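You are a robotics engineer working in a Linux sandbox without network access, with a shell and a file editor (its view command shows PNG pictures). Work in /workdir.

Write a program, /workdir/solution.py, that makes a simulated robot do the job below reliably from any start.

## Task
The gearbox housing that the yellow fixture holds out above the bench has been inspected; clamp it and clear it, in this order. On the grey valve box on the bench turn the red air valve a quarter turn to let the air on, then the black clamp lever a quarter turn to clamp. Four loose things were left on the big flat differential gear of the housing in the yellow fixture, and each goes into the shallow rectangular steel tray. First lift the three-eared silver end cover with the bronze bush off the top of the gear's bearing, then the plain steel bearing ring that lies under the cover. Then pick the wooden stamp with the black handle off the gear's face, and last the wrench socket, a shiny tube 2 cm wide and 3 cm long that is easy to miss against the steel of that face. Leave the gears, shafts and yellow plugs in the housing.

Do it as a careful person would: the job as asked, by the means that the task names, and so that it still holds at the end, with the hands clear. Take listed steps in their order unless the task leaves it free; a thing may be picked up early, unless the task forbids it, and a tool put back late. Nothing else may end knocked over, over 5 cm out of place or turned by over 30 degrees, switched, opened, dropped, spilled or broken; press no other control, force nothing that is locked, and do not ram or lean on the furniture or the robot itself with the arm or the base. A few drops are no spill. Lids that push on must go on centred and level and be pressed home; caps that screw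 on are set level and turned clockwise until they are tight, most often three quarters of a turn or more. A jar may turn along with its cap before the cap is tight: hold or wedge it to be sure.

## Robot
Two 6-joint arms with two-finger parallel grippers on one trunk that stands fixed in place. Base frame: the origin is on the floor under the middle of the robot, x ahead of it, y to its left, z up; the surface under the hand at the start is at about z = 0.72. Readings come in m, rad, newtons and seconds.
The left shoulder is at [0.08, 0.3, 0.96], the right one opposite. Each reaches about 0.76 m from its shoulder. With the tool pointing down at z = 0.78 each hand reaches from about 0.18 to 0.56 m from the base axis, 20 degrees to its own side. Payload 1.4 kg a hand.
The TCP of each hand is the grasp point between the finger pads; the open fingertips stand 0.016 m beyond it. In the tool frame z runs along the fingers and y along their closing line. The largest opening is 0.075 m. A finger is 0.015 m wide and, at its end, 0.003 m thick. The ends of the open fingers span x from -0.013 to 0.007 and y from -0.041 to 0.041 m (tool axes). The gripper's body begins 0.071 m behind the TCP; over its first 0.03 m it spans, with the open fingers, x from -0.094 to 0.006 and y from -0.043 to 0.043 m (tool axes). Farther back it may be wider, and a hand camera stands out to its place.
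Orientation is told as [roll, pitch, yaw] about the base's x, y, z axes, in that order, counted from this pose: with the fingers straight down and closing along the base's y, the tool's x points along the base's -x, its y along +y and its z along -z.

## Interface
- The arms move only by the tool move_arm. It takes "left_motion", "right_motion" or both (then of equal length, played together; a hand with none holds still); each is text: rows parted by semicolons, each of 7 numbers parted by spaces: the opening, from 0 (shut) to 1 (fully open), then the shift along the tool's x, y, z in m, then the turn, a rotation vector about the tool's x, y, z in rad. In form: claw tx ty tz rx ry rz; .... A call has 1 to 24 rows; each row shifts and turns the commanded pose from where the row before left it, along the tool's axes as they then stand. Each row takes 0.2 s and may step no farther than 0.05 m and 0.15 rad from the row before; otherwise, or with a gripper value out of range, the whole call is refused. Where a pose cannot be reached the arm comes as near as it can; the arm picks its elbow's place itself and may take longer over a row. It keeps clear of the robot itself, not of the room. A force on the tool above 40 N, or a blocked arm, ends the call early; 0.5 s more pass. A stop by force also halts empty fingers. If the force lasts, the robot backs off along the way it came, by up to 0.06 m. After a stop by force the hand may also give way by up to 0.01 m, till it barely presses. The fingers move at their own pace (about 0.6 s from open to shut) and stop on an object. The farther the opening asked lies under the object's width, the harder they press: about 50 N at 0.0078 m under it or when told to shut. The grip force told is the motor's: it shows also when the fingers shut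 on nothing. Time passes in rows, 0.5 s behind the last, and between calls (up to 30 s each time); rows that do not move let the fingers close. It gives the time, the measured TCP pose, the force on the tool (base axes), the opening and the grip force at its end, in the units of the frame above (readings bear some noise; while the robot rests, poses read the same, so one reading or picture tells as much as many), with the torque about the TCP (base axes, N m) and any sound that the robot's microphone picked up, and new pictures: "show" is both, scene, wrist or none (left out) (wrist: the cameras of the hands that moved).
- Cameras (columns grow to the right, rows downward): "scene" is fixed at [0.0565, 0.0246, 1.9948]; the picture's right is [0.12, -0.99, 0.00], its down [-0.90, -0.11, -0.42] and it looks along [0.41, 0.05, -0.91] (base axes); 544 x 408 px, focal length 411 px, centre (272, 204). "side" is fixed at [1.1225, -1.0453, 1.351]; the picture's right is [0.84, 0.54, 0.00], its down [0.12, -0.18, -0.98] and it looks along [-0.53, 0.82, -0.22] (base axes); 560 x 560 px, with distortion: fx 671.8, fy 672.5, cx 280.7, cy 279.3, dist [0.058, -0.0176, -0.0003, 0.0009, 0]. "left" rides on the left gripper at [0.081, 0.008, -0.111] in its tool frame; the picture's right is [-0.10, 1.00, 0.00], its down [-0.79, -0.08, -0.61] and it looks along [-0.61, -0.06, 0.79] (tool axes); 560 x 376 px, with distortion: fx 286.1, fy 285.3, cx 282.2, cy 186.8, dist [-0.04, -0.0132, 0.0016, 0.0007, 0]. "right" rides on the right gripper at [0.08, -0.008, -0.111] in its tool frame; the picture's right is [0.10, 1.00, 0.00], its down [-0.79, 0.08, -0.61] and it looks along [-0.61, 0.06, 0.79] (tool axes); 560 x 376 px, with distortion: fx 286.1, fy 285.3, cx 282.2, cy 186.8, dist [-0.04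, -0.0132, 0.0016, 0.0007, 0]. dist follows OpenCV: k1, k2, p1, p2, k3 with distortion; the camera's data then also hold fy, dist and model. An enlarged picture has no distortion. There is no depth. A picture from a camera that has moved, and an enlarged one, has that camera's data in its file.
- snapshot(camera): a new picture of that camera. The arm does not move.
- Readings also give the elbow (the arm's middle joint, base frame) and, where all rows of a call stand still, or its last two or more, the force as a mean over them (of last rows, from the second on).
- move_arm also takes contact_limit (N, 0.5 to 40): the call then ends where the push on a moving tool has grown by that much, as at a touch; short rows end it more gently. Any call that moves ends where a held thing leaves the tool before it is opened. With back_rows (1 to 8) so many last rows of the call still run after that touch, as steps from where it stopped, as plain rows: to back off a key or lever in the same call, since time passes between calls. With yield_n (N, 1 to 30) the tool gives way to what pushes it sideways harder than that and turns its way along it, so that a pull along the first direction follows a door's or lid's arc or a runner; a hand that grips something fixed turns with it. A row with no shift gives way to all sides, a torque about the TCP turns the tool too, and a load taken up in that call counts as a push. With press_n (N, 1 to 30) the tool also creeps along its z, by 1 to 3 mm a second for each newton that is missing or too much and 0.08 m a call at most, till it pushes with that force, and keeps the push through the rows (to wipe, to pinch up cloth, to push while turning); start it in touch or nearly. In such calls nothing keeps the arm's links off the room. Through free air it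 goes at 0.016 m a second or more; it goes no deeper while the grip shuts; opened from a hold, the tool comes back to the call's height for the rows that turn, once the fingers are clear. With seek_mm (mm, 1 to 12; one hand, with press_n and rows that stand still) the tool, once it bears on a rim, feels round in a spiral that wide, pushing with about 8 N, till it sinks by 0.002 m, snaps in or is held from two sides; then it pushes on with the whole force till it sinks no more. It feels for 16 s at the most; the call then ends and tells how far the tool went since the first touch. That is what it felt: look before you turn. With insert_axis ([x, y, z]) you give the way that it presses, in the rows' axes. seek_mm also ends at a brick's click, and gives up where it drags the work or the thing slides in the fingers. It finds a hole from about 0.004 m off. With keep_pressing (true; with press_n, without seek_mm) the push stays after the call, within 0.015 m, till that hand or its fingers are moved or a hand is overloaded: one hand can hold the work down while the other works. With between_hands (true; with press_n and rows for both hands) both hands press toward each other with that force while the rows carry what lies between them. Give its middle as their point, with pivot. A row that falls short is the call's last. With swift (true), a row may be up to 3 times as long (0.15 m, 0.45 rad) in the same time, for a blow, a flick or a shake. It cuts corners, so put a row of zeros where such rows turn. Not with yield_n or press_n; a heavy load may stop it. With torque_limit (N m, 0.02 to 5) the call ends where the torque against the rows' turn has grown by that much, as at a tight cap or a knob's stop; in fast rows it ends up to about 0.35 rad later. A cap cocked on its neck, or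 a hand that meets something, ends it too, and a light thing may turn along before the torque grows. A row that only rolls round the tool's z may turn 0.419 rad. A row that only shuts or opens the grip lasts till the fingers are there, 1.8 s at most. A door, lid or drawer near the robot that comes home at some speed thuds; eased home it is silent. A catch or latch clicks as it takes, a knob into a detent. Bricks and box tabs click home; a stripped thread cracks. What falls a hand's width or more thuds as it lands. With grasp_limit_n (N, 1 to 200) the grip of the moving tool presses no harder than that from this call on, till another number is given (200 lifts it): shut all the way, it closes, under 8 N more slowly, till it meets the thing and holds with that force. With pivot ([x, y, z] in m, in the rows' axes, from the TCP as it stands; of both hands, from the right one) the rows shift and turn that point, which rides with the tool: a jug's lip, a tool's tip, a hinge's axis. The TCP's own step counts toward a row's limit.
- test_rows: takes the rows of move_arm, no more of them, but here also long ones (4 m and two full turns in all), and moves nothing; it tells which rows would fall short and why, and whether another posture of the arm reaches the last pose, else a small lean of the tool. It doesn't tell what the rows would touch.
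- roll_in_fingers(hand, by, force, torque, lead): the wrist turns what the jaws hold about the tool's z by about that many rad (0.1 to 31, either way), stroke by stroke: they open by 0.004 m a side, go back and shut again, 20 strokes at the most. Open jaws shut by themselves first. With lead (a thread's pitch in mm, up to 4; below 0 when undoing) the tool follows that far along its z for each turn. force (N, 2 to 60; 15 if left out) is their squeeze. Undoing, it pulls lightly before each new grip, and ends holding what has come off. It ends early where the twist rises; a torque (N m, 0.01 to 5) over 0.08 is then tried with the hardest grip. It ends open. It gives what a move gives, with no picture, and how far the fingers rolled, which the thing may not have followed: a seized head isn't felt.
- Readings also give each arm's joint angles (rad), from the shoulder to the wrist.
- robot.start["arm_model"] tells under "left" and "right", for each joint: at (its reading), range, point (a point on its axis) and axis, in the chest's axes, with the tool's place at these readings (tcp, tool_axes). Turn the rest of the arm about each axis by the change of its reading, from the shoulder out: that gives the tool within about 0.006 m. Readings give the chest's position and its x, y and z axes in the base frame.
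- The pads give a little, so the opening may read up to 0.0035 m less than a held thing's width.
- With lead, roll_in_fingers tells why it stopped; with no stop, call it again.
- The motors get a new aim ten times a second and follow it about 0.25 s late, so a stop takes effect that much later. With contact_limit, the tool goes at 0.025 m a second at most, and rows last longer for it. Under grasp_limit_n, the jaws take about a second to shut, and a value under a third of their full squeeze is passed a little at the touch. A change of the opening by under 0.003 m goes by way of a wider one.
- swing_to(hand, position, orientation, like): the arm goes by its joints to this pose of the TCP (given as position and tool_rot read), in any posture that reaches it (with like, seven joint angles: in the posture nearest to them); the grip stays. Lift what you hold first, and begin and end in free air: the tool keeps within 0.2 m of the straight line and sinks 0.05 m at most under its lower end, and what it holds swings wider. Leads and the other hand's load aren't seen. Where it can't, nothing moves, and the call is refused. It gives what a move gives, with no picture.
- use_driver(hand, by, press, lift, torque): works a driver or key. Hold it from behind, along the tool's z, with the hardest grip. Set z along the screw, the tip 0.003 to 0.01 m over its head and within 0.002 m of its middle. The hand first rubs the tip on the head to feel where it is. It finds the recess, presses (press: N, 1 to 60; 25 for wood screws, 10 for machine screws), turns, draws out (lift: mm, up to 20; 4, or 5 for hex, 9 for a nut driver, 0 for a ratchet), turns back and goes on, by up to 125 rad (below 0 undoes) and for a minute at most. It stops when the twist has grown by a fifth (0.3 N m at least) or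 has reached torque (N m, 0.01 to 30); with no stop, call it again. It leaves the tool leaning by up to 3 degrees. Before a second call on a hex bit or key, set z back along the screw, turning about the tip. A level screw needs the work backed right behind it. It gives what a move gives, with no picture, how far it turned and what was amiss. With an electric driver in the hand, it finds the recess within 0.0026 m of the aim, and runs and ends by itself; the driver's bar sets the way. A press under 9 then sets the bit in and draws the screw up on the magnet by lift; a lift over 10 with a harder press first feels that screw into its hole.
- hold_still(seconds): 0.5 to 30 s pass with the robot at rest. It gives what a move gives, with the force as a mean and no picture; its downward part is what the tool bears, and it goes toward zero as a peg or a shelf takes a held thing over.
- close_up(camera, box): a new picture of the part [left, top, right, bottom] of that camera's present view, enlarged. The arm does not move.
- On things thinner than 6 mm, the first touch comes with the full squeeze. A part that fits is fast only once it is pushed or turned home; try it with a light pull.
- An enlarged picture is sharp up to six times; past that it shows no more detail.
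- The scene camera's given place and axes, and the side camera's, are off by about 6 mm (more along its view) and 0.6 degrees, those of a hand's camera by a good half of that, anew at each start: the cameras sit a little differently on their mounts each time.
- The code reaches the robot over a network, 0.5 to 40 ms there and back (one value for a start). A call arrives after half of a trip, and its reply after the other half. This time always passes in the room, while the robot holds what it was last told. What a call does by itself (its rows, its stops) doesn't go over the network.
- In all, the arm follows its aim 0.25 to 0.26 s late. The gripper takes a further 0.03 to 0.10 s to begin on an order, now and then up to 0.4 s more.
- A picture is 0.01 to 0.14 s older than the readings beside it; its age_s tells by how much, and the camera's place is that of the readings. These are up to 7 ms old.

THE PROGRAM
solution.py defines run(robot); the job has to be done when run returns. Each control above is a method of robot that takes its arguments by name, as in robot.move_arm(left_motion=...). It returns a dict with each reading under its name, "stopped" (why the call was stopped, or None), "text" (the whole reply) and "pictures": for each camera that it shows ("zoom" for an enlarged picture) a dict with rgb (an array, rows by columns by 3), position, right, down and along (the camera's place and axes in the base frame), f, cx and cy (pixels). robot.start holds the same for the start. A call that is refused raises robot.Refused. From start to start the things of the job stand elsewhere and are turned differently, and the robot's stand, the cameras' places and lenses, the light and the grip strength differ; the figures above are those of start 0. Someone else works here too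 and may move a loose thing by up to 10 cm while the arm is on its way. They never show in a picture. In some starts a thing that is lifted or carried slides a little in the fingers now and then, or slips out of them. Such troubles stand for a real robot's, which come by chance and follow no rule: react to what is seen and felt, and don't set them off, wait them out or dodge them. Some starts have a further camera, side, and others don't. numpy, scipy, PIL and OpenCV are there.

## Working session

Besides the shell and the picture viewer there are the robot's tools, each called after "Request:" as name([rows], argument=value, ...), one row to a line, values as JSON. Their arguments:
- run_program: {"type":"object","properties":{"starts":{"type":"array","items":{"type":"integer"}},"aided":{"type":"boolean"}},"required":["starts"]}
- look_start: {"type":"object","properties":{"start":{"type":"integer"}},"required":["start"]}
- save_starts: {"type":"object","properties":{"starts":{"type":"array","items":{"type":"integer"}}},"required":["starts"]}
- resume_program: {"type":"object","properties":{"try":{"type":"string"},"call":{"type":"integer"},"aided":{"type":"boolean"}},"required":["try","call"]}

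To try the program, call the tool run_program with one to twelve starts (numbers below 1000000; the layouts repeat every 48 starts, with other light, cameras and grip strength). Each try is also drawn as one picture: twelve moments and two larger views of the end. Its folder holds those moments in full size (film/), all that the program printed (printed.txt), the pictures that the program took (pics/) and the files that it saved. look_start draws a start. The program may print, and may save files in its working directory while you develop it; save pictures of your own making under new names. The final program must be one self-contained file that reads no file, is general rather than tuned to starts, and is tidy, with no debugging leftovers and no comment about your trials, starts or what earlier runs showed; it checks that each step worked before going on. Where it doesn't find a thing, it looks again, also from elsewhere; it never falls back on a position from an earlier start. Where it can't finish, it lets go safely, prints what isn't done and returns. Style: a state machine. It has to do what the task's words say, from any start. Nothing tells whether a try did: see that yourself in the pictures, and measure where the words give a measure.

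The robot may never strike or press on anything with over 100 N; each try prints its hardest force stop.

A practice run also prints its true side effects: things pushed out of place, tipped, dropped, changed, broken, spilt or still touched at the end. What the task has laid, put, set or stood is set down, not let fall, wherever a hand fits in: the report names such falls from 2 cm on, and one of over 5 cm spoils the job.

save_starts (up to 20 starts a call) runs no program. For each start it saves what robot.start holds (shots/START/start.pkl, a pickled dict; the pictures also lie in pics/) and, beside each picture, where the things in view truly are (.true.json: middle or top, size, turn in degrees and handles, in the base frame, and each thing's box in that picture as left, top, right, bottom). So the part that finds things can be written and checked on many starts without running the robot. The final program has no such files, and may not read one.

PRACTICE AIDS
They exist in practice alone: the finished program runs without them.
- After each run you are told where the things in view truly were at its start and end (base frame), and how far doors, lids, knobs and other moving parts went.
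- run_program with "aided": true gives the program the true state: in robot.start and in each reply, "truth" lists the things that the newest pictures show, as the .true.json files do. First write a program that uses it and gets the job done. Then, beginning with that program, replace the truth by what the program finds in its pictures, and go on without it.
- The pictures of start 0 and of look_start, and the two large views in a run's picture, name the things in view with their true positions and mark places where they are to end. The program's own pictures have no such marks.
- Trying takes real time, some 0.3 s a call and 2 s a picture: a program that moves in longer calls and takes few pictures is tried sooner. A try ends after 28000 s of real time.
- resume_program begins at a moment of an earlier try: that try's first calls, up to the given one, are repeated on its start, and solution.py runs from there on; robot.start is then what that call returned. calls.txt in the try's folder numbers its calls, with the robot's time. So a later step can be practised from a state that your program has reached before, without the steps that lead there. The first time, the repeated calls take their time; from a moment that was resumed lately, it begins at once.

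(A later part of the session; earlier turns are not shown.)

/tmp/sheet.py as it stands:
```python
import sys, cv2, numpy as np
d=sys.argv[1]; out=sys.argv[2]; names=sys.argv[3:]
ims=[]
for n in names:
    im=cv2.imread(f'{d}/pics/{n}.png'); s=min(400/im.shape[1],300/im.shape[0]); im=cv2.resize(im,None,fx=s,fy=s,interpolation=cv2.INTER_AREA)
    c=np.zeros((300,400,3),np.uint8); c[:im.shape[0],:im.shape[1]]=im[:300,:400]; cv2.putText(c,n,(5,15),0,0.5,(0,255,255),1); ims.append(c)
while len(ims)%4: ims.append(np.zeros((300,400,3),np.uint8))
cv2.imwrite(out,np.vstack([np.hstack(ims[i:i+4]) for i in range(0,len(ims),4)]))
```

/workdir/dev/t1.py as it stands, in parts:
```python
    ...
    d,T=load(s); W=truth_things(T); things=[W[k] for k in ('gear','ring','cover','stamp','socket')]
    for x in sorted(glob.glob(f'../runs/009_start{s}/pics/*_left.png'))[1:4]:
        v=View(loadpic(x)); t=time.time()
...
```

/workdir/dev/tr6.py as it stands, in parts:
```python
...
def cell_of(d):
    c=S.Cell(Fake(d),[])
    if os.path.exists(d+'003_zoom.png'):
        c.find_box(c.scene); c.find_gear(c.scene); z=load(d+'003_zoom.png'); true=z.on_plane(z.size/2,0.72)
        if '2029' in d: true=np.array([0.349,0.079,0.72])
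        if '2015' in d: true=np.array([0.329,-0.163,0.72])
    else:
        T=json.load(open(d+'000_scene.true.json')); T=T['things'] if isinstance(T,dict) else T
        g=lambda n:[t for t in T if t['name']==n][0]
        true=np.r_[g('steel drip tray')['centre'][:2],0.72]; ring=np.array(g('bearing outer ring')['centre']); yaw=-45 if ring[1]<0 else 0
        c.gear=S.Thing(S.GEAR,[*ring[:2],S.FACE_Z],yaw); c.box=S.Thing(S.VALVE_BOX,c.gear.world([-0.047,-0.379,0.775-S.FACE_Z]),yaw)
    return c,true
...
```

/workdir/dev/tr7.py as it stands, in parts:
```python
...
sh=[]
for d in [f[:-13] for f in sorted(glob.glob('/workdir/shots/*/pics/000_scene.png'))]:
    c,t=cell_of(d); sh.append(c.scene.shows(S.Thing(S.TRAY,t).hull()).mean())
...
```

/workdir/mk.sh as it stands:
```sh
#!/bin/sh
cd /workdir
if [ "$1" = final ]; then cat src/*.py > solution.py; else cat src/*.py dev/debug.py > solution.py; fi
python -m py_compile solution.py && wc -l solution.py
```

Request:
run_program(starts=[2002,2006,2010,2014,2018,2022,2026,2030,2034,2038,2042,2046])

```text
start 2002: the program ran to its end; ended at 420 s after 252 calls; force stops 0; side effects: none; picture: runs/074_start2002/film.png
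truly, at the start (base frame, m): red air valve middle [0.58, -0.096, 0.794], turned to 0.0 degrees (shut 0.0, open 90.0); black clamp lever middle [0.596, -0.205, 0.794], turned to 90.0 degrees (shut 0.0, open 90.0); bearing end cover middle [0.63, 0.296, 1.227], turned -90.0 degrees; steel drip tray middle [0.376, -0.155, 0.732], turned -155.0 degrees; bearing outer ring middle [0.627, 0.299, 1.209], turned -90.0 degrees; inspection stamp middle [0.558, 0.258, 1.195], turned -59.0 degrees; socket middle [0.565, 0.34, 1.175], turned -90.0 degrees; taper roller bearing middle [0.56, 0.28, 0.735], turned -60.0 degrees; taper roller bearing middle [0.56, 0.36, 0.735], turned -90.0 degrees; taper roller bearing middle [0.56, 0.2, 0.735], turned -30.0 degrees; taper roller bearing middle [0.56, 0.12, 0.735], turned 0.0 degrees; blue parts tray middle [0.61, 0.24, 0.729], turned -90.0 degrees; gauge power key middle [0.628, -0.58, 0.855], slid to -0.0 (shut 0.0, open 0.002); gauge plunger middle [0.64, -0.58, 0.801], slid to -0.0 (shut 0.0, open 0.037); differential gear middle [0.627, 0.299, 1.111], turned -39.0 degrees; plugs drawer middle [0.386, -0.02, 0.597], slid to 0.0 (shut 0.0, open 0.36)
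truly, at the end (base frame, m): red air valve middle [0.596, -0.08, 0.794], turned to 89.7 degrees (shut 0.0, open 90.0); black clamp lever middle [0.58, -0.221, 0.794], turned to -0.0 degrees (shut 0.0, open 90.0); bearing end cover middle [0.408, -0.185, 0.734], turned -144.0 degrees; steel drip tray middle [0.376, -0.155, 0.732], turned -155.0 degrees; bearing outer ring middle [0.332, -0.117, 0.732], turned 166.0 degrees; inspection stamp middle [0.389, -0.081, 0.758], turned -113.0 degrees; socket middle [0.36, -0.245, 0.738], turned -117.0 degrees; differential gear middle [0.627, 0.299, 1.111], turned -39.0 degrees; taper roller bearing middle [0.56, 0.28, 0.735], turned -60.0 degrees; taper roller bearing middle [0.56, 0.36, 0.735], turned -90.0 degrees; taper roller bearing middle [0.56, 0.2, 0.735], turned -30.0 degrees; short-pinion output shaft middle [0.682, 0.185, 1.082], turned -22.0 degrees; blue parts tray middle [0.61, 0.24, 0.729], turned -90.0 degrees; taper roller bearing middle [0.56, 0.12, 0.735], turned 0.0 degrees; gearbox housing middle [0.706, 0.268, 1.061], turned -39.0 degrees; bolts drawer middle [0.386, -0.52, 0.597], slid to 0.0 (shut 0.0, open 0.36)
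truly, parts that move: red air valve turns from 0 (shut) to 90 (open) degrees: 0 at the start, 0 to 89.7 on the way, 89.7 at the end; black clamp lever turns from 0 (shut) to 90 (open) degrees: 90 at the start, -0 to 90 on the way, -0 at the end; gauge power key slides from 0 (shut) to 2 (open) mm: -0 at the start, -0 to -0 on the way, -0 at the end; gauge plunger slides from 0 (shut) to 37 (open) mm: -0 at the start, -0 to -0 on the way, -0 at the end; plugs drawer slides from 0 (shut) to 360 (open) mm: 0 at the start, 0 to 0 on the way, 0 at the end; gauge lifting lever turns from 0 (shut) to 60 (open) degrees: -0 at the start, -0 to -0 on the way, -0 at the end; bronze bush slides from 0 (shut) to 11 (open) mm: 0 at the start, 0 to 0 on the way, 0 at the end; bolts drawer slides from 0 (shut) to 360 (open) mm: 0 at the start, 0 to 0 on the way, 0 at the end
All done.

start 2006: the program ran to its end; ended at 381 s after 229 calls; force stops 0; side effects: none; picture: runs/074_start2006/film.png
truly, at the start (base frame, m): red air valve middle [0.58, -0.146, 0.794], turned to 0.0 degrees (shut 0.0, open 90.0); black clamp lever middle [0.596, -0.255, 0.794], turned to 90.0 degrees (shut 0.0, open 90.0); bearing end cover middle [0.63, 0.246, 1.227], turned -90.0 degrees; steel drip tray middle [0.363, -0.103, 0.732], turned 25.0 degrees; bearing outer ring middle [0.627, 0.249, 1.209], turned -90.0 degrees; inspection stamp middle [0.558, 0.208, 1.195], turned -59.0 degrees; socket middle [0.565, 0.29, 1.175], turned -90.0 degrees; taper roller bearing middle [0.56, 0.31, 0.735], turned -90.0 degrees; taper roller bearing middle [0.56, 0.23, 0.735], turned -60.0 degrees; taper roller bearing middle [0.56, 0.15, 0.735], turned -30.0 degrees; blue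 parts tray middle [0.61, 0.19, 0.729], turned -90.0 degrees; plugs drawer middle [0.386, -0.07, 0.597], slid to 0.0 (shut 0.0, open 0.36); taper roller bearing middle [0.56, 0.07, 0.735], turned 0.0 degrees; bolts drawer middle [0.386, -0.57, 0.597], slid to 0.0 (shut 0.0, open 0.36); differential gear middle [0.627, 0.249, 1.111], turned -39.0 degrees; gauge power key middle [0.628, -0.63, 0.855], slid to -0.0 (shut 0.0, open 0.002)
truly, at the end (base frame, m): red air valve middle [0.596, -0.13, 0.794], turned to 90.0 degrees (shut 0.0, open 90.0); black clamp lever middle [0.58, -0.271, 0.794], turned to -0.0 degrees (shut 0.0, open 90.0); bearing end cover middle [0.393, -0.131, 0.734], turned -141.0 degrees; steel drip tray middle [0.363, -0.103, 0.732], turned 24.0 degrees; bearing outer ring middle [0.317, -0.073, 0.732], turned -125.0 degrees; inspection stamp middle [0.38, -0.039, 0.758], turned -101.0 degrees; socket middle [0.355, -0.186, 0.738], turned -130.0 degrees; differential gear middle [0.627, 0.249, 1.111], turned -39.0 degrees; taper roller bearing middle [0.56, 0.23, 0.735], turned -60.0 degrees; taper roller bearing middle [0.56, 0.31, 0.735], turned -90.0 degrees; taper roller bearing middle [0.56, 0.15, 0.735], turned -30.0 degrees; short-pinion output shaft middle [0.682, 0.135, 1.082], turned -22.0 degrees; blue parts tray middle [0.61, 0.19, 0.729], turned -90.0 degrees; taper roller bearing middle [0.56, 0.07, 0.735], turned 0.0 degrees; gearbox housing middle [0.706, 0.218, 1.061], turned -39.0 degrees; gauge power key middle [0.628, -0.63, 0.855], slid to -0.0 (shut 0.0, open 0.002)
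truly, parts that move: red air valve turns from 0 (shut) to 90 (open) degrees: 0 at the start, 0 to 90 on the way, 90 at the end; black clamp lever turns from 0 (shut) to 90 (open) degrees: 90 at the start, -0 to 90 on the way, -0 at the end; plugs drawer slides from 0 (shut) to 360 (open) mm: 0 at the start, 0 to 0 on the way, 0 at the end; bolts drawer slides from 0 (shut) to 360 (open) mm: 0 at the start, 0 to 0 on the way, 0 at the end; gauge power key slides from 0 (shut) to 2 (open) mm: -0 at the start, -0 to -0 on the way, -0 at the end; gauge plunger slides from 0 (shut) to 37 (open) mm: -0 at the start, -0 to -0 on the way, -0 at the end; gauge lifting lever turns from 0 (shut) to 60 (open) degrees: -0 at the start, -0 to -0 on the way, -0 at the end; bronze bush slides from 0 (shut) to 11 (open) mm: 0 at the start, 0 to 0 on the way, 0 at the end
All done.

start 2010: the program ran to its end; ended at 759 s after 467 calls; force stops 0; side effects: none; picture: runs/074_start2010/film.png
truly, at the start (base frame, m): red air valve middle [0.63, -0.146, 0.794], turned to 0.0 degrees (shut 0.0, open 90.0); black clamp lever middle [0.646, -0.255, 0.794], turned to 90.0 degrees (shut 0.0, open 90.0); bearing end cover middle [0.68, 0.246, 1.227], turned -90.0 degrees; steel drip tray middle [0.408, -0.075, 0.732], turned 56.0 degrees; bearing outer ring middle [0.677, 0.249, 1.209], turned -90.0 degrees; inspection stamp middle [0.608, 0.208, 1.195], turned -59.0 degrees; socket middle [0.615, 0.29, 1.175], turned -90.0 degrees; taper roller bearing middle [0.61, 0.31, 0.735], turned -90.0 degrees; taper roller bearing middle [0.61, 0.23, 0.735], turned -60.0 degrees; taper roller bearing middle [0.61, 0.15, 0.735], turned -30.0 degrees; blue parts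 tray middle [0.66, 0.19, 0.729], turned -90.0 degrees; taper roller bearing middle [0.61, 0.07, 0.735], turned 0.0 degrees; differential gear middle [0.677, 0.249, 1.111], turned -39.0 degrees; plugs drawer middle [0.436, -0.07, 0.597], slid to 0.0 (shut 0.0, open 0.36); short-pinion output shaft middle [0.732, 0.135, 1.082], turned -22.0 degrees; gauge plunger middle [0.69, -0.63, 0.801], slid to -0.0 (shut 0.0, open 0.037)
truly, at the end (base frame, m): red air valve middle [0.646, -0.13, 0.794], turned to 90.0 degrees (shut 0.0, open 90.0); black clamp lever middle [0.63, -0.271, 0.794], turned to -0.0 degrees (shut 0.0, open 90.0); bearing end cover middle [0.434, -0.113, 0.745], turned -1.0 degrees; steel drip tray middle [0.408, -0.075, 0.732], turned 56.0 degrees; bearing outer ring middle [0.388, -0.026, 0.732], turned -89.0 degrees; inspection stamp middle [0.334, -0.073, 0.758], turned -77.0 degrees; socket middle [0.59, 0.3, 1.168], turned -42.0 degrees; differential gear middle [0.677, 0.249, 1.111], turned -39.0 degrees; short-pinion output shaft middle [0.732, 0.135, 1.082], turned -22.0 degrees; wide-gear output shaft middle [0.808, 0.261, 1.079], turned -5.0 degrees; gearbox housing middle [0.756, 0.218, 1.061], turned -39.0 degrees; yellow dust plug middle [0.793, 0.053, 1.151], turned -66.0 degrees; input shaft middle [0.836, 0.173, 1.125], turned 12.0 degrees; yellow dust plug middle [0.907, 0.227, 1.151], turned -66.0 degrees; bolts drawer middle [0.436, -0.57, 0.597], slid to 0.0 (shut 0.0, open 0.36); input shaft middle [0.268, 0.66, 1.357], turned -16.0 degrees
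truly, parts that move: red air valve turns from 0 (shut) to 90 (open) degrees: 0 at the start, 0 to 90 on the way, 90 at the end; black clamp lever turns from 0 (shut) to 90 (open) degrees: 90 at the start, -0 to 90 on the way, -0 at the end; plugs drawer slides from 0 (shut) to 360 (open) mm: 0 at the start, 0 to 0 on the way, 0 at the end; gauge plunger slides from 0 (shut) to 37 (open) mm: -0 at the start, -0 to -0 on the way, -0 at the end; bronze bush slides from 0 (shut) to 11 (open) mm: 0 at the start, 0 to 0 on the way, 0 at the end; bolts drawer slides from 0 (shut) to 360 (open) mm: 0 at the start, 0 to 0 on the way, 0 at the end; yellow clamp jaw slides from -3 (shut) to 40 (open) mm: 0.7 at the start, 0.7 to 0.7 on the way, 0.7 at the end; gauge power key slides from 0 (shut) to 2 (open) mm: -0 at the start, -0 to -0 on the way, -0 at the end
Setback: the left arm stopped in row 22 (left hand): the held thing left the tool; the commanded pose is now the measured one.
Setback: the fingers did not get the bearing ring.
Setback: the fingers did not get the socket.
Setback: the fingers did not get the socket.
Setback: the fingers did not get the socket.
Setback: the fingers did not get the socket.
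Setback: the fingers did not get the socket.
Setback: the fingers did not get the socket.
Setback: the fingers did not get the socket.
Setback: the fingers did not get the socket.
Not done: the socket.

start 2014: the program ran to its end; ended at 417 s after 254 calls; force stops 0; side effects: none; picture: runs/074_start2014/film.png
truly, at the start (base frame, m): red air valve middle [0.58, -0.096, 0.794], turned to 0.0 degrees (shut 0.0, open 90.0); black clamp lever middle [0.596, -0.205, 0.794], turned to 90.0 degrees (shut 0.0, open 90.0); bearing end cover middle [0.63, 0.296, 1.227], turned -90.0 degrees; steel drip tray middle [0.354, 0.049, 0.732], turned -16.0 degrees; bearing outer ring middle [0.627, 0.299, 1.209], turned -90.0 degrees; inspection stamp middle [0.558, 0.258, 1.195], turned -59.0 degrees; socket middle [0.565, 0.34, 1.175], turned -90.0 degrees; taper roller bearing middle [0.56, 0.28, 0.735], turned -60.0 degrees; taper roller bearing middle [0.56, 0.36, 0.735], turned -90.0 degrees; taper roller bearing middle [0.56, 0.2, 0.735], turned -30.0 degrees; taper roller bearing middle [0.56, 0.12, 0.735], turned 0.0 degrees; blue parts tray middle [0.61, 0.24, 0.729], turned -90.0 degrees; gauge power key middle [0.628, -0.58, 0.855], slid to -0.0 (shut 0.0, open 0.002); gauge plunger middle [0.64, -0.58, 0.801], slid to -0.0 (shut 0.0, open 0.037); differential gear middle [0.627, 0.299, 1.111], turned -39.0 degrees; plugs drawer middle [0.386, -0.02, 0.597], slid to 0.0 (shut 0.0, open 0.36)
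truly, at the end (base frame, m): red air valve middle [0.596, -0.08, 0.794], turned to 90.0 degrees (shut 0.0, open 90.0); black clamp lever middle [0.58, -0.221, 0.794], turned to -0.0 degrees (shut 0.0, open 90.0); bearing end cover middle [0.361, -0.006, 0.734], turned -130.0 degrees; steel drip tray middle [0.353, 0.048, 0.732], turned -17.0 degrees; bearing outer ring middle [0.339, 0.089, 0.732], turned -77.0 degrees; inspection stamp middle [0.413, 0.097, 0.758], turned -102.0 degrees; socket middle [0.292, -0.012, 0.738], turned -129.0 degrees; differential gear middle [0.627, 0.299, 1.111], turned -39.0 degrees; taper roller bearing middle [0.56, 0.28, 0.735], turned -60.0 degrees; taper roller bearing middle [0.56, 0.36, 0.735], turned -90.0 degrees; taper roller bearing middle [0.56, 0.2, 0.735], turned -30.0 degrees; short-pinion output shaft middle [0.682, 0.185, 1.082], turned -22.0 degrees; blue parts tray middle [0.61, 0.24, 0.729], turned -90.0 degrees; taper roller bearing middle [0.56, 0.12, 0.735], turned 0.0 degrees; gearbox housing middle [0.706, 0.268, 1.061], turned -39.0 degrees; bronze bush middle [0.361, -0.006, 0.745], slid to 0.0 (shut 0.0, open 0.011)
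truly, parts that move: red air valve turns from 0 (shut) to 90 (open) degrees: 0 at the start, 0 to 90 on the way, 90 at the end; black clamp lever turns from 0 (shut) to 90 (open) degrees: 90 at the start, -0 to 90 on the way, -0 at the end; gauge power key slides from 0 (shut) to 2 (open) mm: -0 at the start, -0 to -0 on the way, -0 at the end; gauge plunger slides from 0 (shut) to 37 (open) mm: -0 at the start, -0 to -0 on the way, -0 at the end; plugs drawer slides from 0 (shut) to 360 (open) mm: 0 at the start, 0 to 0 on the way, 0 at the end; bronze bush slides from 0 (shut) to 11 (open) mm: 0 at the start, 0 to 0 on the way, 0 at the end; bolts drawer slides from 0 (shut) to 360 (open) mm: 0 at the start, 0 to 0 on the way, 0 at the end; yellow clamp jaw slides from -3 (shut) to 40 (open) mm: 0.7 at the start, 0.7 to 0.7 on the way, 0.7 at the end
All done.

start 2018: the program ran to its end; ended at 465 s after 279 calls; force stops 0; side effects: none; picture: runs/074_start2018/film.png
truly, at the start (base frame, m): red air valve middle [0.63, -0.146, 0.794], turned to 0.0 degrees (shut 0.0, open 90.0); black clamp lever middle [0.646, -0.255, 0.794], turned to 90.0 degrees (shut 0.0, open 90.0); bearing end cover middle [0.68, 0.246, 1.227], turned -90.0 degrees; steel drip tray middle [0.371, -0.115, 0.732], turned 87.0 degrees; bearing outer ring middle [0.677, 0.249, 1.209], turned -90.0 degrees; inspection stamp middle [0.608, 0.208, 1.195], turned -59.0 degrees; socket middle [0.615, 0.29, 1.175], turned -90.0 degrees; taper roller bearing middle [0.61, 0.31, 0.735], turned -90.0 degrees; taper roller bearing middle [0.61, 0.23, 0.735], turned -60.0 degrees; taper roller bearing middle [0.61, 0.15, 0.735], turned -30.0 degrees; blue parts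 tray middle [0.66, 0.19, 0.729], turned -90.0 degrees; taper roller bearing middle [0.61, 0.07, 0.735], turned 0.0 degrees; differential gear middle [0.677, 0.249, 1.111], turned -39.0 degrees; plugs drawer middle [0.436, -0.07, 0.597], slid to 0.0 (shut 0.0, open 0.36); bolts drawer middle [0.436, -0.57, 0.597], slid to 0.0 (shut 0.0, open 0.36); short-pinion output shaft middle [0.732, 0.135, 1.082], turned -22.0 degrees
truly, at the end (base frame, m): red air valve middle [0.646, -0.13, 0.794], turned to 90.0 degrees (shut 0.0, open 90.0); black clamp lever middle [0.63, -0.271, 0.794], turned to -0.0 degrees (shut 0.0, open 90.0); bearing end cover middle [0.411, -0.137, 0.734], turned -126.0 degrees; steel drip tray middle [0.371, -0.115, 0.732], turned 87.0 degrees; bearing outer ring middle [0.332, -0.08, 0.732], turned -170.0 degrees; inspection stamp middle [0.309, -0.143, 0.758], turned -91.0 degrees; socket middle [0.436, -0.055, 0.738], turned -142.0 degrees; differential gear middle [0.677, 0.249, 1.111], turned -39.0 degrees; taper roller bearing middle [0.61, 0.31, 0.735], turned -90.0 degrees; taper roller bearing middle [0.61, 0.23, 0.735], turned -60.0 degrees; taper roller bearing middle [0.61, 0.15, 0.735], turned -30.0 degrees; short-pinion output shaft middle [0.732, 0.135, 1.082], turned -22.0 degrees; blue parts tray middle [0.66, 0.19, 0.729], turned -90.0 degrees; taper roller bearing middle [0.61, 0.07, 0.735], turned 0.0 degrees; gearbox housing middle [0.756, 0.218, 1.061], turned -39.0 degrees; wide-gear output shaft middle [0.808, 0.261, 1.079], turned -5.0 degrees
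truly, parts that move: red air valve turns from 0 (shut) to 90 (open) degrees: 0 at the start, 0 to 90 on the way, 90 at the end; black clamp lever turns from 0 (shut) to 90 (open) degrees: 90 at the start, -0 to 90 on the way, -0 at the end; plugs drawer slides from 0 (shut) to 360 (open) mm: 0 at the start, 0 to 0 on the way, 0 at the end; bolts drawer slides from 0 (shut) to 360 (open) mm: 0 at the start, 0 to 0 on the way, 0 at the end; gauge plunger slides from 0 (shut) to 37 (open) mm: -0 at the start, -0 to -0 on the way, -0 at the end; bronze bush slides from 0 (shut) to 11 (open) mm: 0 at the start, 0 to 0 on the way, 0 at the end; yellow clamp jaw slides from -3 (shut) to 40 (open) mm: 0.7 at the start, 0.7 to 0.7 on the way, 0.7 at the end; gauge power key slides from 0 (shut) to 2 (open) mm: -0 at the start, -0 to -0 on the way, -0 at the end
All done.

start 2022: the program ran to its end; ended at 433 s after 264 calls; force stops 0; side effects: none; picture: runs/074_start2022/film.png
truly, at the start (base frame, m): red air valve middle [0.58, -0.146, 0.794], turned to 0.0 degrees (shut 0.0, open 90.0); black clamp lever middle [0.596, -0.255, 0.794], turned to 90.0 degrees (shut 0.0, open 90.0); bearing end cover middle [0.63, 0.246, 1.227], turned -90.0 degrees; steel drip tray middle [0.414, -0.189, 0.732], turned 174.0 degrees; bearing outer ring middle [0.627, 0.249, 1.209], turned -90.0 degrees; inspection stamp middle [0.558, 0.208, 1.195], turned -59.0 degrees; socket middle [0.565, 0.29, 1.175], turned -90.0 degrees; taper roller bearing middle [0.56, 0.31, 0.735], turned -90.0 degrees; taper roller bearing middle [0.56, 0.23, 0.735], turned -60.0 degrees; taper roller bearing middle [0.56, 0.15, 0.735], turned -30.0 degrees; blue parts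 tray middle [0.61, 0.19, 0.729], turned -90.0 degrees; plugs drawer middle [0.386, -0.07, 0.597], slid to 0.0 (shut 0.0, open 0.36); taper roller bearing middle [0.56, 0.07, 0.735], turned 0.0 degrees; bolts drawer middle [0.386, -0.57, 0.597], slid to 0.0 (shut 0.0, open 0.36); differential gear middle [0.627, 0.249, 1.111], turned -39.0 degrees; gauge plunger middle [0.64, -0.63, 0.801], slid to -0.0 (shut 0.0, open 0.037)
truly, at the end (base frame, m): red air valve middle [0.596, -0.13, 0.794], turned to 90.0 degrees (shut 0.0, open 90.0); black clamp lever middle [0.58, -0.271, 0.794], turned to -0.0 degrees (shut 0.0, open 90.0); bearing end cover middle [0.416, -0.236, 0.734], turned -122.0 degrees; steel drip tray middle [0.414, -0.189, 0.732], turned 174.0 degrees; bearing outer ring middle [0.39, -0.143, 0.732], turned -92.0 degrees; inspection stamp middle [0.465, -0.139, 0.758], turned -103.0 degrees; socket middle [0.36, -0.197, 0.738], turned -114.0 degrees; differential gear middle [0.627, 0.249, 1.111], turned -39.0 degrees; taper roller bearing middle [0.56, 0.31, 0.735], turned -90.0 degrees; taper roller bearing middle [0.56, 0.23, 0.735], turned -60.0 degrees; taper roller bearing middle [0.56, 0.15, 0.735], turned -30.0 degrees; short-pinion output shaft middle [0.682, 0.135, 1.082], turned -22.0 degrees; blue parts tray middle [0.61, 0.19, 0.729], turned -90.0 degrees; taper roller bearing middle [0.56, 0.07, 0.735], turned 0.0 degrees; bronze bush middle [0.416, -0.236, 0.745], slid to 0.0 (shut 0.0, open 0.011); bolts drawer middle [0.386, -0.57, 0.597], slid to 0.0 (shut 0.0, open 0.36)
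truly, parts that move: red air valve turns from 0 (shut) to 90 (open) degrees: 0 at the start, 0 to 90 on the way, 90 at the end; black clamp lever turns from 0 (shut) to 90 (open) degrees: 90 at the start, -0 to 90 on the way, -0 at the end; plugs drawer slides from 0 (shut) to 360 (open) mm: 0 at the start, 0 to 0 on the way, 0 at the end; bolts drawer slides from 0 (shut) to 360 (open) mm: 0 at the start, 0 to 0 on the way, 0 at the end; gauge plunger slides from 0 (shut) to 37 (open) mm: -0 at the start, -0 to -0 on the way, -0 at the end; gauge lifting lever turns from 0 (shut) to 60 (open) degrees: -0 at the start, -0 to -0 on the way, -0 at the end; bronze bush slides from 0 (shut) to 11 (open) mm: 0 at the start, 0 to 0 on the way, 0 at the end; yellow clamp jaw slides from -3 (shut) to 40 (open) mm: 0.7 at the start, 0.7 to 0.7 on the way, 0.7 at the end
All done.

start 2026: the program ran to its end; ended at 436 s after 260 calls; force stops 0; side effects: none; picture: runs/074_start2026/film.png
truly, at the start (base frame, m): red air valve middle [0.58, -0.146, 0.794], turned to 0.0 degrees (shut 0.0, open 90.0); black clamp lever middle [0.596, -0.255, 0.794], turned to 90.0 degrees (shut 0.0, open 90.0); bearing end cover middle [0.63, 0.246, 1.227], turned -90.0 degrees; steel drip tray middle [0.394, -0.217, 0.732], turned 16.0 degrees; bearing outer ring middle [0.627, 0.249, 1.209], turned -90.0 degrees; inspection stamp middle [0.558, 0.208, 1.195], turned -59.0 degrees; socket middle [0.565, 0.29, 1.175], turned -90.0 degrees; taper roller bearing middle [0.56, 0.31, 0.735], turned -90.0 degrees; taper roller bearing middle [0.56, 0.23, 0.735], turned -60.0 degrees; taper roller bearing middle [0.56, 0.15, 0.735], turned -30.0 degrees;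 blue parts tray middle [0.61, 0.19, 0.729], turned -90.0 degrees; plugs drawer middle [0.386, -0.07, 0.597], slid to 0.0 (shut 0.0, open 0.36); taper roller bearing middle [0.56, 0.07, 0.735], turned 0.0 degrees; bolts drawer middle [0.386, -0.57, 0.597], slid to 0.0 (shut 0.0, open 0.36); differential gear middle [0.627, 0.249, 1.111], turned -39.0 degrees; gauge power key middle [0.628, -0.63, 0.855], slid to -0.0 (shut 0.0, open 0.002)
truly, at the end (base frame, m): red air valve middle [0.596, -0.13, 0.794], turned to 90.0 degrees (shut 0.0, open 90.0); black clamp lever middle [0.58, -0.271, 0.794], turned to -0.0 degrees (shut 0.0, open 90.0); bearing end cover middle [0.418, -0.246, 0.734], turned -143.0 degrees; steel drip tray middle [0.394, -0.217, 0.732], turned 16.0 degrees; bearing outer ring middle [0.352, -0.178, 0.732], turned -125.0 degrees; inspection stamp middle [0.42, -0.152, 0.758], turned -107.0 degrees; socket middle [0.37, -0.304, 0.738], turned -134.0 degrees; differential gear middle [0.627, 0.249, 1.111], turned -39.0 degrees; taper roller bearing middle [0.56, 0.31, 0.735], turned -90.0 degrees; taper roller bearing middle [0.56, 0.23, 0.735], turned -60.0 degrees; taper roller bearing middle [0.56, 0.15, 0.735], turned -30.0 degrees; short-pinion output shaft middle [0.682, 0.135, 1.082], turned -22.0 degrees; blue parts tray middle [0.61, 0.19, 0.729], turned -90.0 degrees; taper roller bearing middle [0.56, 0.07, 0.735], turned 0.0 degrees; gauge power key middle [0.628, -0.63, 0.855], slid to -0.0 (shut 0.0, open 0.002); gearbox housing middle [0.706, 0.218, 1.061], turned -39.0 degrees
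truly, parts that move: red air valve turns from 0 (shut) to 90 (open) degrees: 0 at the start, 0 to 90 on the way, 90 at the end; black clamp lever turns from 0 (shut) to 90 (open) degrees: 90 at the start, -0 to 90 on the way, -0 at the end; plugs drawer slides from 0 (shut) to 360 (open) mm: 0 at the start, 0 to 0 on the way, 0 at the end; bolts drawer slides from 0 (shut) to 360 (open) mm: 0 at the start, 0 to 0 on the way, 0 at the end; gauge power key slides from 0 (shut) to 2 (open) mm: -0 at the start, -0 to -0 on the way, -0 at the end; gauge plunger slides from 0 (shut) to 37 (open) mm: -0 at the start, -0 to -0 on the way, -0 at the end; gauge lifting lever turns from 0 (shut) to 60 (open) degrees: -0 at the start, -0 to -0 on the way, -0 at the end; bronze bush slides from 0 (shut) to 11 (open) mm: 0 at the start, 0 to 0 on the way, 0 at the end
All done.

start 2030: the program ran to its end; ended at 467 s after 279 calls; force stops 0; side effects: none; picture: runs/074_start2030/film.png
truly, at the start (base frame, m): red air valve middle [0.63, -0.146, 0.794], turned to 0.0 degrees (shut 0.0, open 90.0); black clamp lever middle [0.646, -0.255, 0.794], turned to 90.0 degrees (shut 0.0, open 90.0); bearing end cover middle [0.68, 0.246, 1.227], turned -90.0 degrees; steel drip tray middle [0.384, -0.053, 0.732], turned -93.0 degrees; bearing outer ring middle [0.677, 0.249, 1.209], turned -90.0 degrees; inspection stamp middle [0.608, 0.208, 1.195], turned -59.0 degrees; socket middle [0.615, 0.29, 1.175], turned -90.0 degrees; taper roller bearing middle [0.61, 0.31, 0.735], turned -90.0 degrees; taper roller bearing middle [0.61, 0.23, 0.735], turned -60.0 degrees; taper roller bearing middle [0.61, 0.15, 0.735], turned -30.0 degrees; blue parts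 tray middle [0.66, 0.19, 0.729], turned -90.0 degrees; taper roller bearing middle [0.61, 0.07, 0.735], turned 0.0 degrees; plugs drawer middle [0.436, -0.07, 0.597], slid to 0.0 (shut 0.0, open 0.36); differential gear middle [0.677, 0.249, 1.111], turned -39.0 degrees; bolts drawer middle [0.436, -0.57, 0.597], slid to 0.0 (shut 0.0, open 0.36); short-pinion output shaft middle [0.732, 0.135, 1.082], turned -22.0 degrees
truly, at the end (base frame, m): red air valve middle [0.646, -0.13, 0.794], turned to 90.0 degrees (shut 0.0, open 90.0); black clamp lever middle [0.63, -0.271, 0.794], turned to -0.0 degrees (shut 0.0, open 90.0); bearing end cover middle [0.423, -0.068, 0.734], turned -144.0 degrees; steel drip tray middle [0.384, -0.053, 0.732], turned -93.0 degrees; bearing outer ring middle [0.344, -0.012, 0.732], turned -165.0 degrees; inspection stamp middle [0.323, -0.078, 0.758], turned -90.0 degrees; socket middle [0.453, 0.01, 0.738], turned -149.0 degrees; differential gear middle [0.677, 0.249, 1.111], turned -39.0 degrees; taper roller bearing middle [0.61, 0.23, 0.735], turned -60.0 degrees; taper roller bearing middle [0.61, 0.31, 0.735], turned -90.0 degrees; taper roller bearing middle [0.61, 0.15, 0.735], turned -30.0 degrees; short-pinion output shaft middle [0.732, 0.135, 1.082], turned -22.0 degrees; blue parts tray middle [0.66, 0.19, 0.729], turned -90.0 degrees; taper roller bearing middle [0.61, 0.07, 0.735], turned 0.0 degrees; gearbox housing middle [0.756, 0.218, 1.061], turned -39.0 degrees; wide-gear output shaft middle [0.808, 0.261, 1.079], turned -5.0 degrees
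truly, parts that move: red air valve turns from 0 (shut) to 90 (open) degrees: 0 at the start, 0 to 90 on the way, 90 at the end; black clamp lever turns from 0 (shut) to 90 (open) degrees: 90 at the start, -0 to 90 on the way, -0 at the end; plugs drawer slides from 0 (shut) to 360 (open) mm: 0 at the start, 0 to 0 on the way, 0 at the end; bolts drawer slides from 0 (shut) to 360 (open) mm: 0 at the start, 0 to 0 on the way, 0 at the end; gauge plunger slides from 0 (shut) to 37 (open) mm: -0 at the start, -0 to -0 on the way, -0 at the end; gauge lifting lever turns from 0 (shut) to 60 (open) degrees: -0 at the start, -0 to -0 on the way, -0 at the end; bronze bush slides from 0 (shut) to 11 (open) mm: 0 at the start, 0 to 0 on the way, 0 at the end; yellow clamp jaw slides from -3 (shut) to 40 (open) mm: 0.7 at the start, 0.7 to 0.7 on the way, 0.7 at the end
All done.

start 2034: the program ran to its end; ended at 418 s after 254 calls; force stops 0; side effects: none; picture: runs/074_start2034/film.png
truly, at the start (base frame, m): red air valve middle [0.58, -0.146, 0.794], turned to 0.0 degrees (shut 0.0, open 90.0); black clamp lever middle [0.596, -0.255, 0.794], turned to 90.0 degrees (shut 0.0, open 90.0); bearing end cover middle [0.63, 0.246, 1.227], turned -90.0 degrees; steel drip tray middle [0.345, -0.179, 0.732], turned 107.0 degrees; bearing outer ring middle [0.627, 0.249, 1.209], turned -90.0 degrees; inspection stamp middle [0.558, 0.208, 1.195], turned -59.0 degrees; socket middle [0.565, 0.29, 1.175], turned -90.0 degrees; taper roller bearing middle [0.56, 0.31, 0.735], turned -90.0 degrees; taper roller bearing middle [0.56, 0.23, 0.735], turned -60.0 degrees; taper roller bearing middle [0.56, 0.15, 0.735], turned -30.0 degrees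; blue parts tray middle [0.61, 0.19, 0.729], turned -90.0 degrees; plugs drawer middle [0.386, -0.07, 0.597], slid to 0.0 (shut 0.0, open 0.36); taper roller bearing middle [0.56, 0.07, 0.735], turned 0.0 degrees; bolts drawer middle [0.386, -0.57, 0.597], slid to 0.0 (shut 0.0, open 0.36); differential gear middle [0.627, 0.249, 1.111], turned -39.0 degrees; gauge plunger middle [0.64, -0.63, 0.801], slid to -0.0 (shut 0.0, open 0.037)
truly, at the end (base frame, m): red air valve middle [0.596, -0.13, 0.794], turned to 90.0 degrees (shut 0.0, open 90.0); black clamp lever middle [0.58, -0.271, 0.794], turned to -0.0 degrees (shut 0.0, open 90.0); bearing end cover middle [0.386, -0.178, 0.734], turned -148.0 degrees; steel drip tray middle [0.345, -0.179, 0.732], turned 107.0 degrees; bearing outer ring middle [0.285, -0.158, 0.732], turned -133.0 degrees; inspection stamp middle [0.306, -0.217, 0.758], turned -112.0 degrees; socket middle [0.386, -0.099, 0.738], turned -133.0 degrees; differential gear middle [0.627, 0.249, 1.111], turned -39.0 degrees; taper roller bearing middle [0.56, 0.31, 0.735], turned -90.0 degrees; taper roller bearing middle [0.56, 0.23, 0.735], turned -60.0 degrees; taper roller bearing middle [0.56, 0.15, 0.735], turned -30.0 degrees; short-pinion output shaft middle [0.682, 0.135, 1.082], turned -22.0 degrees; blue parts tray middle [0.61, 0.19, 0.729], turned -90.0 degrees; taper roller bearing middle [0.56, 0.07, 0.735], turned 0.0 degrees; gearbox housing middle [0.706, 0.218, 1.061], turned -39.0 degrees; wide-gear output shaft middle [0.758, 0.261, 1.079], turned -5.0 degrees
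truly, parts that move: red air valve turns from 0 (shut) to 90 (open) degrees: 0 at the start, 0 to 90 on the way, 90 at the end; black clamp lever turns from 0 (shut) to 90 (open) degrees: 90 at the start, -0 to 90 on the way, -0 at the end; plugs drawer slides from 0 (shut) to 360 (open) mm: 0 at the start, 0 to 0 on the way, 0 at the end; bolts drawer slides from 0 (shut) to 360 (open) mm: 0 at the start, 0 to 0 on the way, 0 at the end; gauge plunger slides from 0 (shut) to 37 (open) mm: -0 at the start, -0 to -0 on the way, -0 at the end; gauge lifting lever turns from 0 (shut) to 60 (open) degrees: -0 at the start, -0 to -0 on the way, -0 at the end; bronze bush slides from 0 (shut) to 11 (open) mm: 0 at the start, 0 to 0 on the way, 0 at the end; yellow clamp jaw slides from -3 (shut) to 40 (open) mm: 0.7 at the start, 0.7 to 0.7 on the way, 0.7 at the end
All done.

start 2038: the program ran to its end; ended at 562 s after 345 calls; force stops 0; side effects: none; picture: runs/074_start2038/film.png
truly, at the start (base frame, m): red air valve middle [0.63, -0.146, 0.794], turned to 0.0 degrees (shut 0.0, open 90.0); black clamp lever middle [0.646, -0.255, 0.794], turned to 90.0 degrees (shut 0.0, open 90.0); bearing end cover middle [0.68, 0.246, 1.227], turned -90.0 degrees; steel drip tray middle [0.427, -0.175, 0.732], turned 147.0 degrees; bearing outer ring middle [0.677, 0.249, 1.209], turned -90.0 degrees; inspection stamp middle [0.608, 0.208, 1.195], turned -59.0 degrees; socket middle [0.615, 0.29, 1.175], turned -90.0 degrees; taper roller bearing middle [0.61, 0.31, 0.735], turned -90.0 degrees; taper roller bearing middle [0.61, 0.23, 0.735], turned -60.0 degrees; taper roller bearing middle [0.61, 0.15, 0.735], turned -30.0 degrees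; blue parts tray middle [0.66, 0.19, 0.729], turned -90.0 degrees; taper roller bearing middle [0.61, 0.07, 0.735], turned 0.0 degrees; differential gear middle [0.677, 0.249, 1.111], turned -39.0 degrees; plugs drawer middle [0.436, -0.07, 0.597], slid to 0.0 (shut 0.0, open 0.36); bolts drawer middle [0.436, -0.57, 0.597], slid to 0.0 (shut 0.0, open 0.36); short-pinion output shaft middle [0.732, 0.135, 1.082], turned -22.0 degrees
truly, at the end (base frame, m): red air valve middle [0.646, -0.13, 0.794], turned to 90.0 degrees (shut 0.0, open 90.0); black clamp lever middle [0.63, -0.271, 0.794], turned to -0.0 degrees (shut 0.0, open 90.0); bearing end cover middle [0.422, -0.224, 0.734], turned -124.0 degrees; steel drip tray middle [0.427, -0.175, 0.732], turned 147.0 degrees; bearing outer ring middle [0.42, -0.136, 0.732], turned -134.0 degrees; inspection stamp middle [0.495, -0.152, 0.758], turned -93.0 degrees; socket middle [0.355, -0.194, 0.738], turned -94.0 degrees; differential gear middle [0.677, 0.249, 1.111], turned -39.0 degrees; taper roller bearing middle [0.61, 0.31, 0.735], turned -90.0 degrees; taper roller bearing middle [0.61, 0.23, 0.735], turned -60.0 degrees; taper roller bearing middle [0.61, 0.15, 0.735], turned -30.0 degrees; blue parts tray middle [0.66, 0.19, 0.729], turned -90.0 degrees; short-pinion output shaft middle [0.732, 0.135, 1.082], turned -22.0 degrees; taper roller bearing middle [0.61, 0.07, 0.735], turned 0.0 degrees; gearbox housing middle [0.756, 0.218, 1.061], turned -39.0 degrees; wide-gear output shaft middle [0.808, 0.261, 1.079], turned -5.0 degrees
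truly, parts that move: red air valve turns from 0 (shut) to 90 (open) degrees: 0 at the start, 0 to 90 on the way, 90 at the end; black clamp lever turns from 0 (shut) to 90 (open) degrees: 90 at the start, -0 to 90 on the way, -0 at the end; plugs drawer slides from 0 (shut) to 360 (open) mm: 0 at the start, 0 to 0 on the way, 0 at the end; bolts drawer slides from 0 (shut) to 360 (open) mm: 0 at the start, 0 to 0 on the way, 0 at the end; gauge plunger slides from 0 (shut) to 37 (open) mm: -0 at the start, -0 to -0 on the way, -0 at the end; bronze bush slides from 0 (shut) to 11 (open) mm: 0 at the start, 0 to 0 on the way, 0 at the end; yellow clamp jaw slides from -3 (shut) to 40 (open) mm: 0.7 at the start, 0.7 to 0.7 on the way, 0.7 at the end; gauge power key slides from 0 (shut) to 2 (open) mm: -0 at the start, -0 to -0 on the way, -0 at the end
Setback: the left arm stopped in row 9 (left hand): the held thing left the tool; the commanded pose is now the measured one.
Setback: the left arm stopped in row 14 (left hand): the held thing left the tool; the commanded pose is now the measured one.
All done.

start 2042: the program ran to its end; ended at 401 s after 235 calls; force stops 0; side effects: none; picture: runs/074_start2042/film.png
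truly, at the start (base frame, m): red air valve middle [0.58, -0.146, 0.794], turned to 0.0 degrees (shut 0.0, open 90.0); black clamp lever middle [0.596, -0.255, 0.794], turned to 90.0 degrees (shut 0.0, open 90.0); bearing end cover middle [0.63, 0.246, 1.227], turned -90.0 degrees; steel drip tray middle [0.352, -0.095, 0.732], turned -121.0 degrees; bearing outer ring middle [0.627, 0.249, 1.209], turned -90.0 degrees; inspection stamp middle [0.558, 0.208, 1.195], turned -59.0 degrees; socket middle [0.565, 0.29, 1.175], turned -90.0 degrees; taper roller bearing middle [0.56, 0.31, 0.735], turned -90.0 degrees; taper roller bearing middle [0.56, 0.23, 0.735], turned -60.0 degrees; taper roller bearing middle [0.56, 0.15, 0.735], turned -30.0 degrees; blue parts tray middle [0.61, 0.19, 0.729], turned -90.0 degrees; plugs drawer middle [0.386, -0.07, 0.597], slid to 0.0 (shut 0.0, open 0.36); taper roller bearing middle [0.56, 0.07, 0.735], turned 0.0 degrees; bolts drawer middle [0.386, -0.57, 0.597], slid to 0.0 (shut 0.0, open 0.36); differential gear middle [0.627, 0.249, 1.111], turned -39.0 degrees; gauge plunger middle [0.64, -0.63, 0.801], slid to -0.0 (shut 0.0, open 0.037)
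truly, at the end (base frame, m): red air valve middle [0.596, -0.13, 0.794], turned to 90.0 degrees (shut 0.0, open 90.0); black clamp lever middle [0.58, -0.271, 0.794], turned to -0.0 degrees (shut 0.0, open 90.0); bearing end cover middle [0.375, -0.132, 0.734], turned -173.0 degrees; steel drip tray middle [0.352, -0.095, 0.732], turned -121.0 degrees; bearing outer ring middle [0.329, -0.055, 0.732], turned -137.0 degrees; inspection stamp middle [0.274, -0.097, 0.758], turned -134.0 degrees; socket middle [0.442, -0.074, 0.738], turned -175.0 degrees; differential gear middle [0.627, 0.249, 1.111], turned -39.0 degrees; taper roller bearing middle [0.56, 0.23, 0.735], turned -60.0 degrees; taper roller bearing middle [0.56, 0.31, 0.735], turned -90.0 degrees; taper roller bearing middle [0.56, 0.15, 0.735], turned -30.0 degrees; short-pinion output shaft middle [0.682, 0.135, 1.082], turned -22.0 degrees; blue parts tray middle [0.61, 0.19, 0.729], turned -90.0 degrees; taper roller bearing middle [0.56, 0.07, 0.735], turned 0.0 degrees; bolts drawer middle [0.386, -0.57, 0.597], slid to 0.0 (shut 0.0, open 0.36); gearbox housing middle [0.706, 0.218, 1.061], turned -39.0 degrees
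truly, parts that move: red air valve turns from 0 (shut) to 90 (open) degrees: 0 at the start, 0 to 90 on the way, 90 at the end; black clamp lever turns from 0 (shut) to 90 (open) degrees: 90 at the start, -0 to 90 on the way, -0 at the end; plugs drawer slides from 0 (shut) to 360 (open) mm: 0 at the start, 0 to 0 on the way, 0 at the end; bolts drawer slides from 0 (shut) to 360 (open) mm: 0 at the start, 0 to 0 on the way, 0 at the end; gauge plunger slides from 0 (shut) to 37 (open) mm: -0 at the start, -0 to -0 on the way, -0 at the end; bronze bush slides from 0 (shut) to 11 (open) mm: 0 at the start, 0 to 0 on the way, 0 at the end; yellow clamp jaw slides from -3 (shut) to 40 (open) mm: 0.7 at the start, 0.7 to 0.7 on the way, 0.7 at the end; gauge lifting lever turns from 0 (shut) to 60 (open) degrees: -0 at the start, -0 to -0 on the way, -0 at the end
All done.

start 2046: the program ran to its end; ended at 480 s after 286 calls; force stops 0; side effects: none; picture: runs/074_start2046/film.png
truly, at the start (base frame, m): red air valve middle [0.58, -0.096, 0.794], turned to 0.0 degrees (shut 0.0, open 90.0); black clamp lever middle [0.596, -0.205, 0.794], turned to 90.0 degrees (shut 0.0, open 90.0); bearing end cover middle [0.63, 0.296, 1.227], turned -90.0 degrees; steel drip tray middle [0.405, -0.151, 0.732], turned 164.0 degrees; bearing outer ring middle [0.627, 0.299, 1.209], turned -90.0 degrees; inspection stamp middle [0.558, 0.258, 1.195], turned -59.0 degrees; socket middle [0.565, 0.34, 1.175], turned -90.0 degrees; taper roller bearing middle [0.56, 0.28, 0.735], turned -60.0 degrees; taper roller bearing middle [0.56, 0.36, 0.735], turned -90.0 degrees; taper roller bearing middle [0.56, 0.2, 0.735], turned -30.0 degrees;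 taper roller bearing middle [0.56, 0.12, 0.735], turned 0.0 degrees; blue parts tray middle [0.61, 0.24, 0.729], turned -90.0 degrees; gauge power key middle [0.628, -0.58, 0.855], slid to -0.0 (shut 0.0, open 0.002); gauge plunger middle [0.64, -0.58, 0.801], slid to -0.0 (shut 0.0, open 0.037); differential gear middle [0.627, 0.299, 1.111], turned -39.0 degrees; plugs drawer middle [0.386, -0.02, 0.597], slid to 0.0 (shut 0.0, open 0.36)
truly, at the end (base frame, m): red air valve middle [0.596, -0.08, 0.794], turned to 90.0 degrees (shut 0.0, open 90.0); black clamp lever middle [0.58, -0.221, 0.794], turned to -0.0 degrees (shut 0.0, open 90.0); bearing end cover middle [0.406, -0.197, 0.734], turned -127.0 degrees; steel drip tray middle [0.405, -0.151, 0.732], turned 164.0 degrees; bearing outer ring middle [0.39, -0.105, 0.732], turned 162.0 degrees; inspection stamp middle [0.455, -0.105, 0.758], turned -107.0 degrees; socket middle [0.349, -0.164, 0.738], turned -98.0 degrees; differential gear middle [0.627, 0.299, 1.111], turned -39.0 degrees; taper roller bearing middle [0.56, 0.28, 0.735], turned -60.0 degrees; taper roller bearing middle [0.56, 0.36, 0.735], turned -90.0 degrees; taper roller bearing middle [0.56, 0.2, 0.735], turned -30.0 degrees; short-pinion output shaft middle [0.682, 0.185, 1.082], turned -22.0 degrees; taper roller bearing middle [0.56, 0.12, 0.735], turned 0.0 degrees; blue parts tray middle [0.61, 0.24, 0.729], turned -90.0 degrees; gearbox housing middle [0.706, 0.268, 1.061], turned -39.0 degrees; bolts drawer middle [0.386, -0.52, 0.597], slid to 0.0 (shut 0.0, open 0.36)
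truly, parts that move: red air valve turns from 0 (shut) to 90 (open) degrees: 0 at the start, 0 to 90 on the way, 90 at the end; black clamp lever turns from 0 (shut) to 90 (open) degrees: 90 at the start, -0 to 90 on the way, -0 at the end; gauge power key slides from 0 (shut) to 2 (open) mm: -0 at the start, -0 to -0 on the way, -0 at the end; gauge plunger slides from 0 (shut) to 37 (open) mm: -0 at the start, -0 to -0 on the way, -0 at the end; plugs drawer slides from 0 (shut) to 360 (open) mm: 0 at the start, 0 to 0 on the way, 0 at the end; bronze bush slides from 0 (shut) to 11 (open) mm: 0 at the start, 0 to 0 on the way, 0 at the end; bolts drawer slides from 0 (shut) to 360 (open) mm: 0 at the start, 0 to 0 on the way, 0 at the end; yellow clamp jaw slides from -3 (shut) to 40 (open) mm: 0.7 at the start, 0.7 to 0.7 on the way, 0.7 at the end
Setback: the left arm stopped in row 21 (left hand): the held thing left the tool; the commanded pose is now the measured one.
All done.
```

```bash
cd /workdir; cp solution.py dev/final_074.py; ls runs/074_start2010/pics | grep png | tail -n +12 | sed 's/_scene.png/S/;s/_zoom.png/z/;s/_left.png/L/;s/_right.png/R/' | tr '\n' ' '
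```

```text
073S 075S 077S 082L 085S 086z 088L 092L 097L 101L 112S 113z 119S 120z 121z 125L 128L 131L 135L 138L 154L 157L 168L 170S 171z 173L 176L 181L 184L 198S 199z 201L 204L 209L 212L 228S 229z 231L 234L 239L 242L 254S 255z 259L 270L 272S 273z 275L 278L 282L 285L 295S 296z 300L 312L 314S 315z 317L 320L 324L 327L 343S 344z 346L 349L 353L 356L 365S 366z 368L 371L 375L 378L 391S 392z 394L 397L 401L 404L 414S 415z 417L 420L 424L 427L 437S 438z 440L 443L 447L 450L 464S 465z 467L 470L 474L 477L 489S 490z 492L 495L 499L 502L 
```

```bash
cd /workdir; python3 /tmp/sheet.py runs/074_start2010 /tmp/s.png 296_zoom 315_zoom 327_left 344_zoom 356_left 366_zoom 392_zoom 490_zoom; grep -n "snapshot" runs/074_start2010/calls.txt | awk -F'[: ]' '$2>255 && $2<345 {printf "%s@%s ",$2,$3}'
```

```text
260@436.5 265@450.4 276@468.5 278@473.7 281@475.1 284@477.8 288@490.0 291@493.4 306@513.4 309@514.8 312@517.4 316@529.4 319@532.9 327@545.5 330@546.9 333@549.4 337@562.4 340@566.0 
```

View /tmp/s.png

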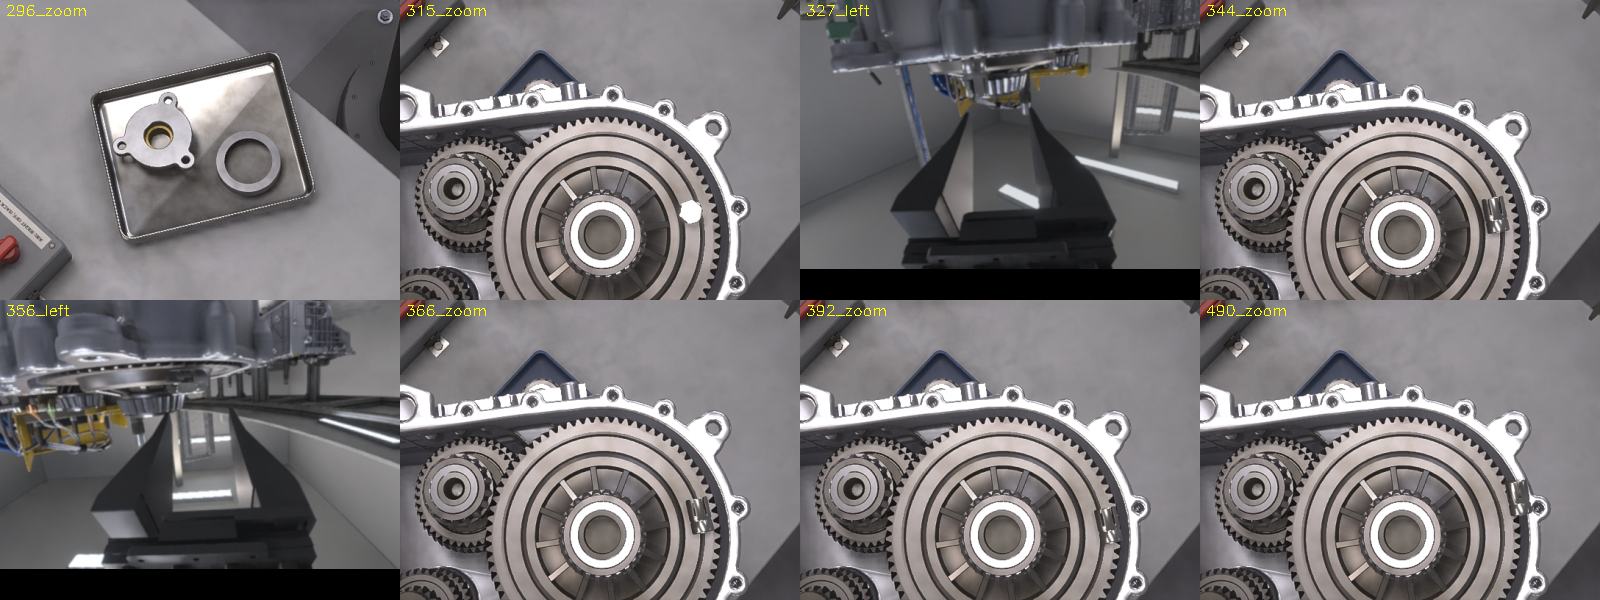

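```bash
cd /workdir; ./mk.sh
```

```text
1954 solution.py
```

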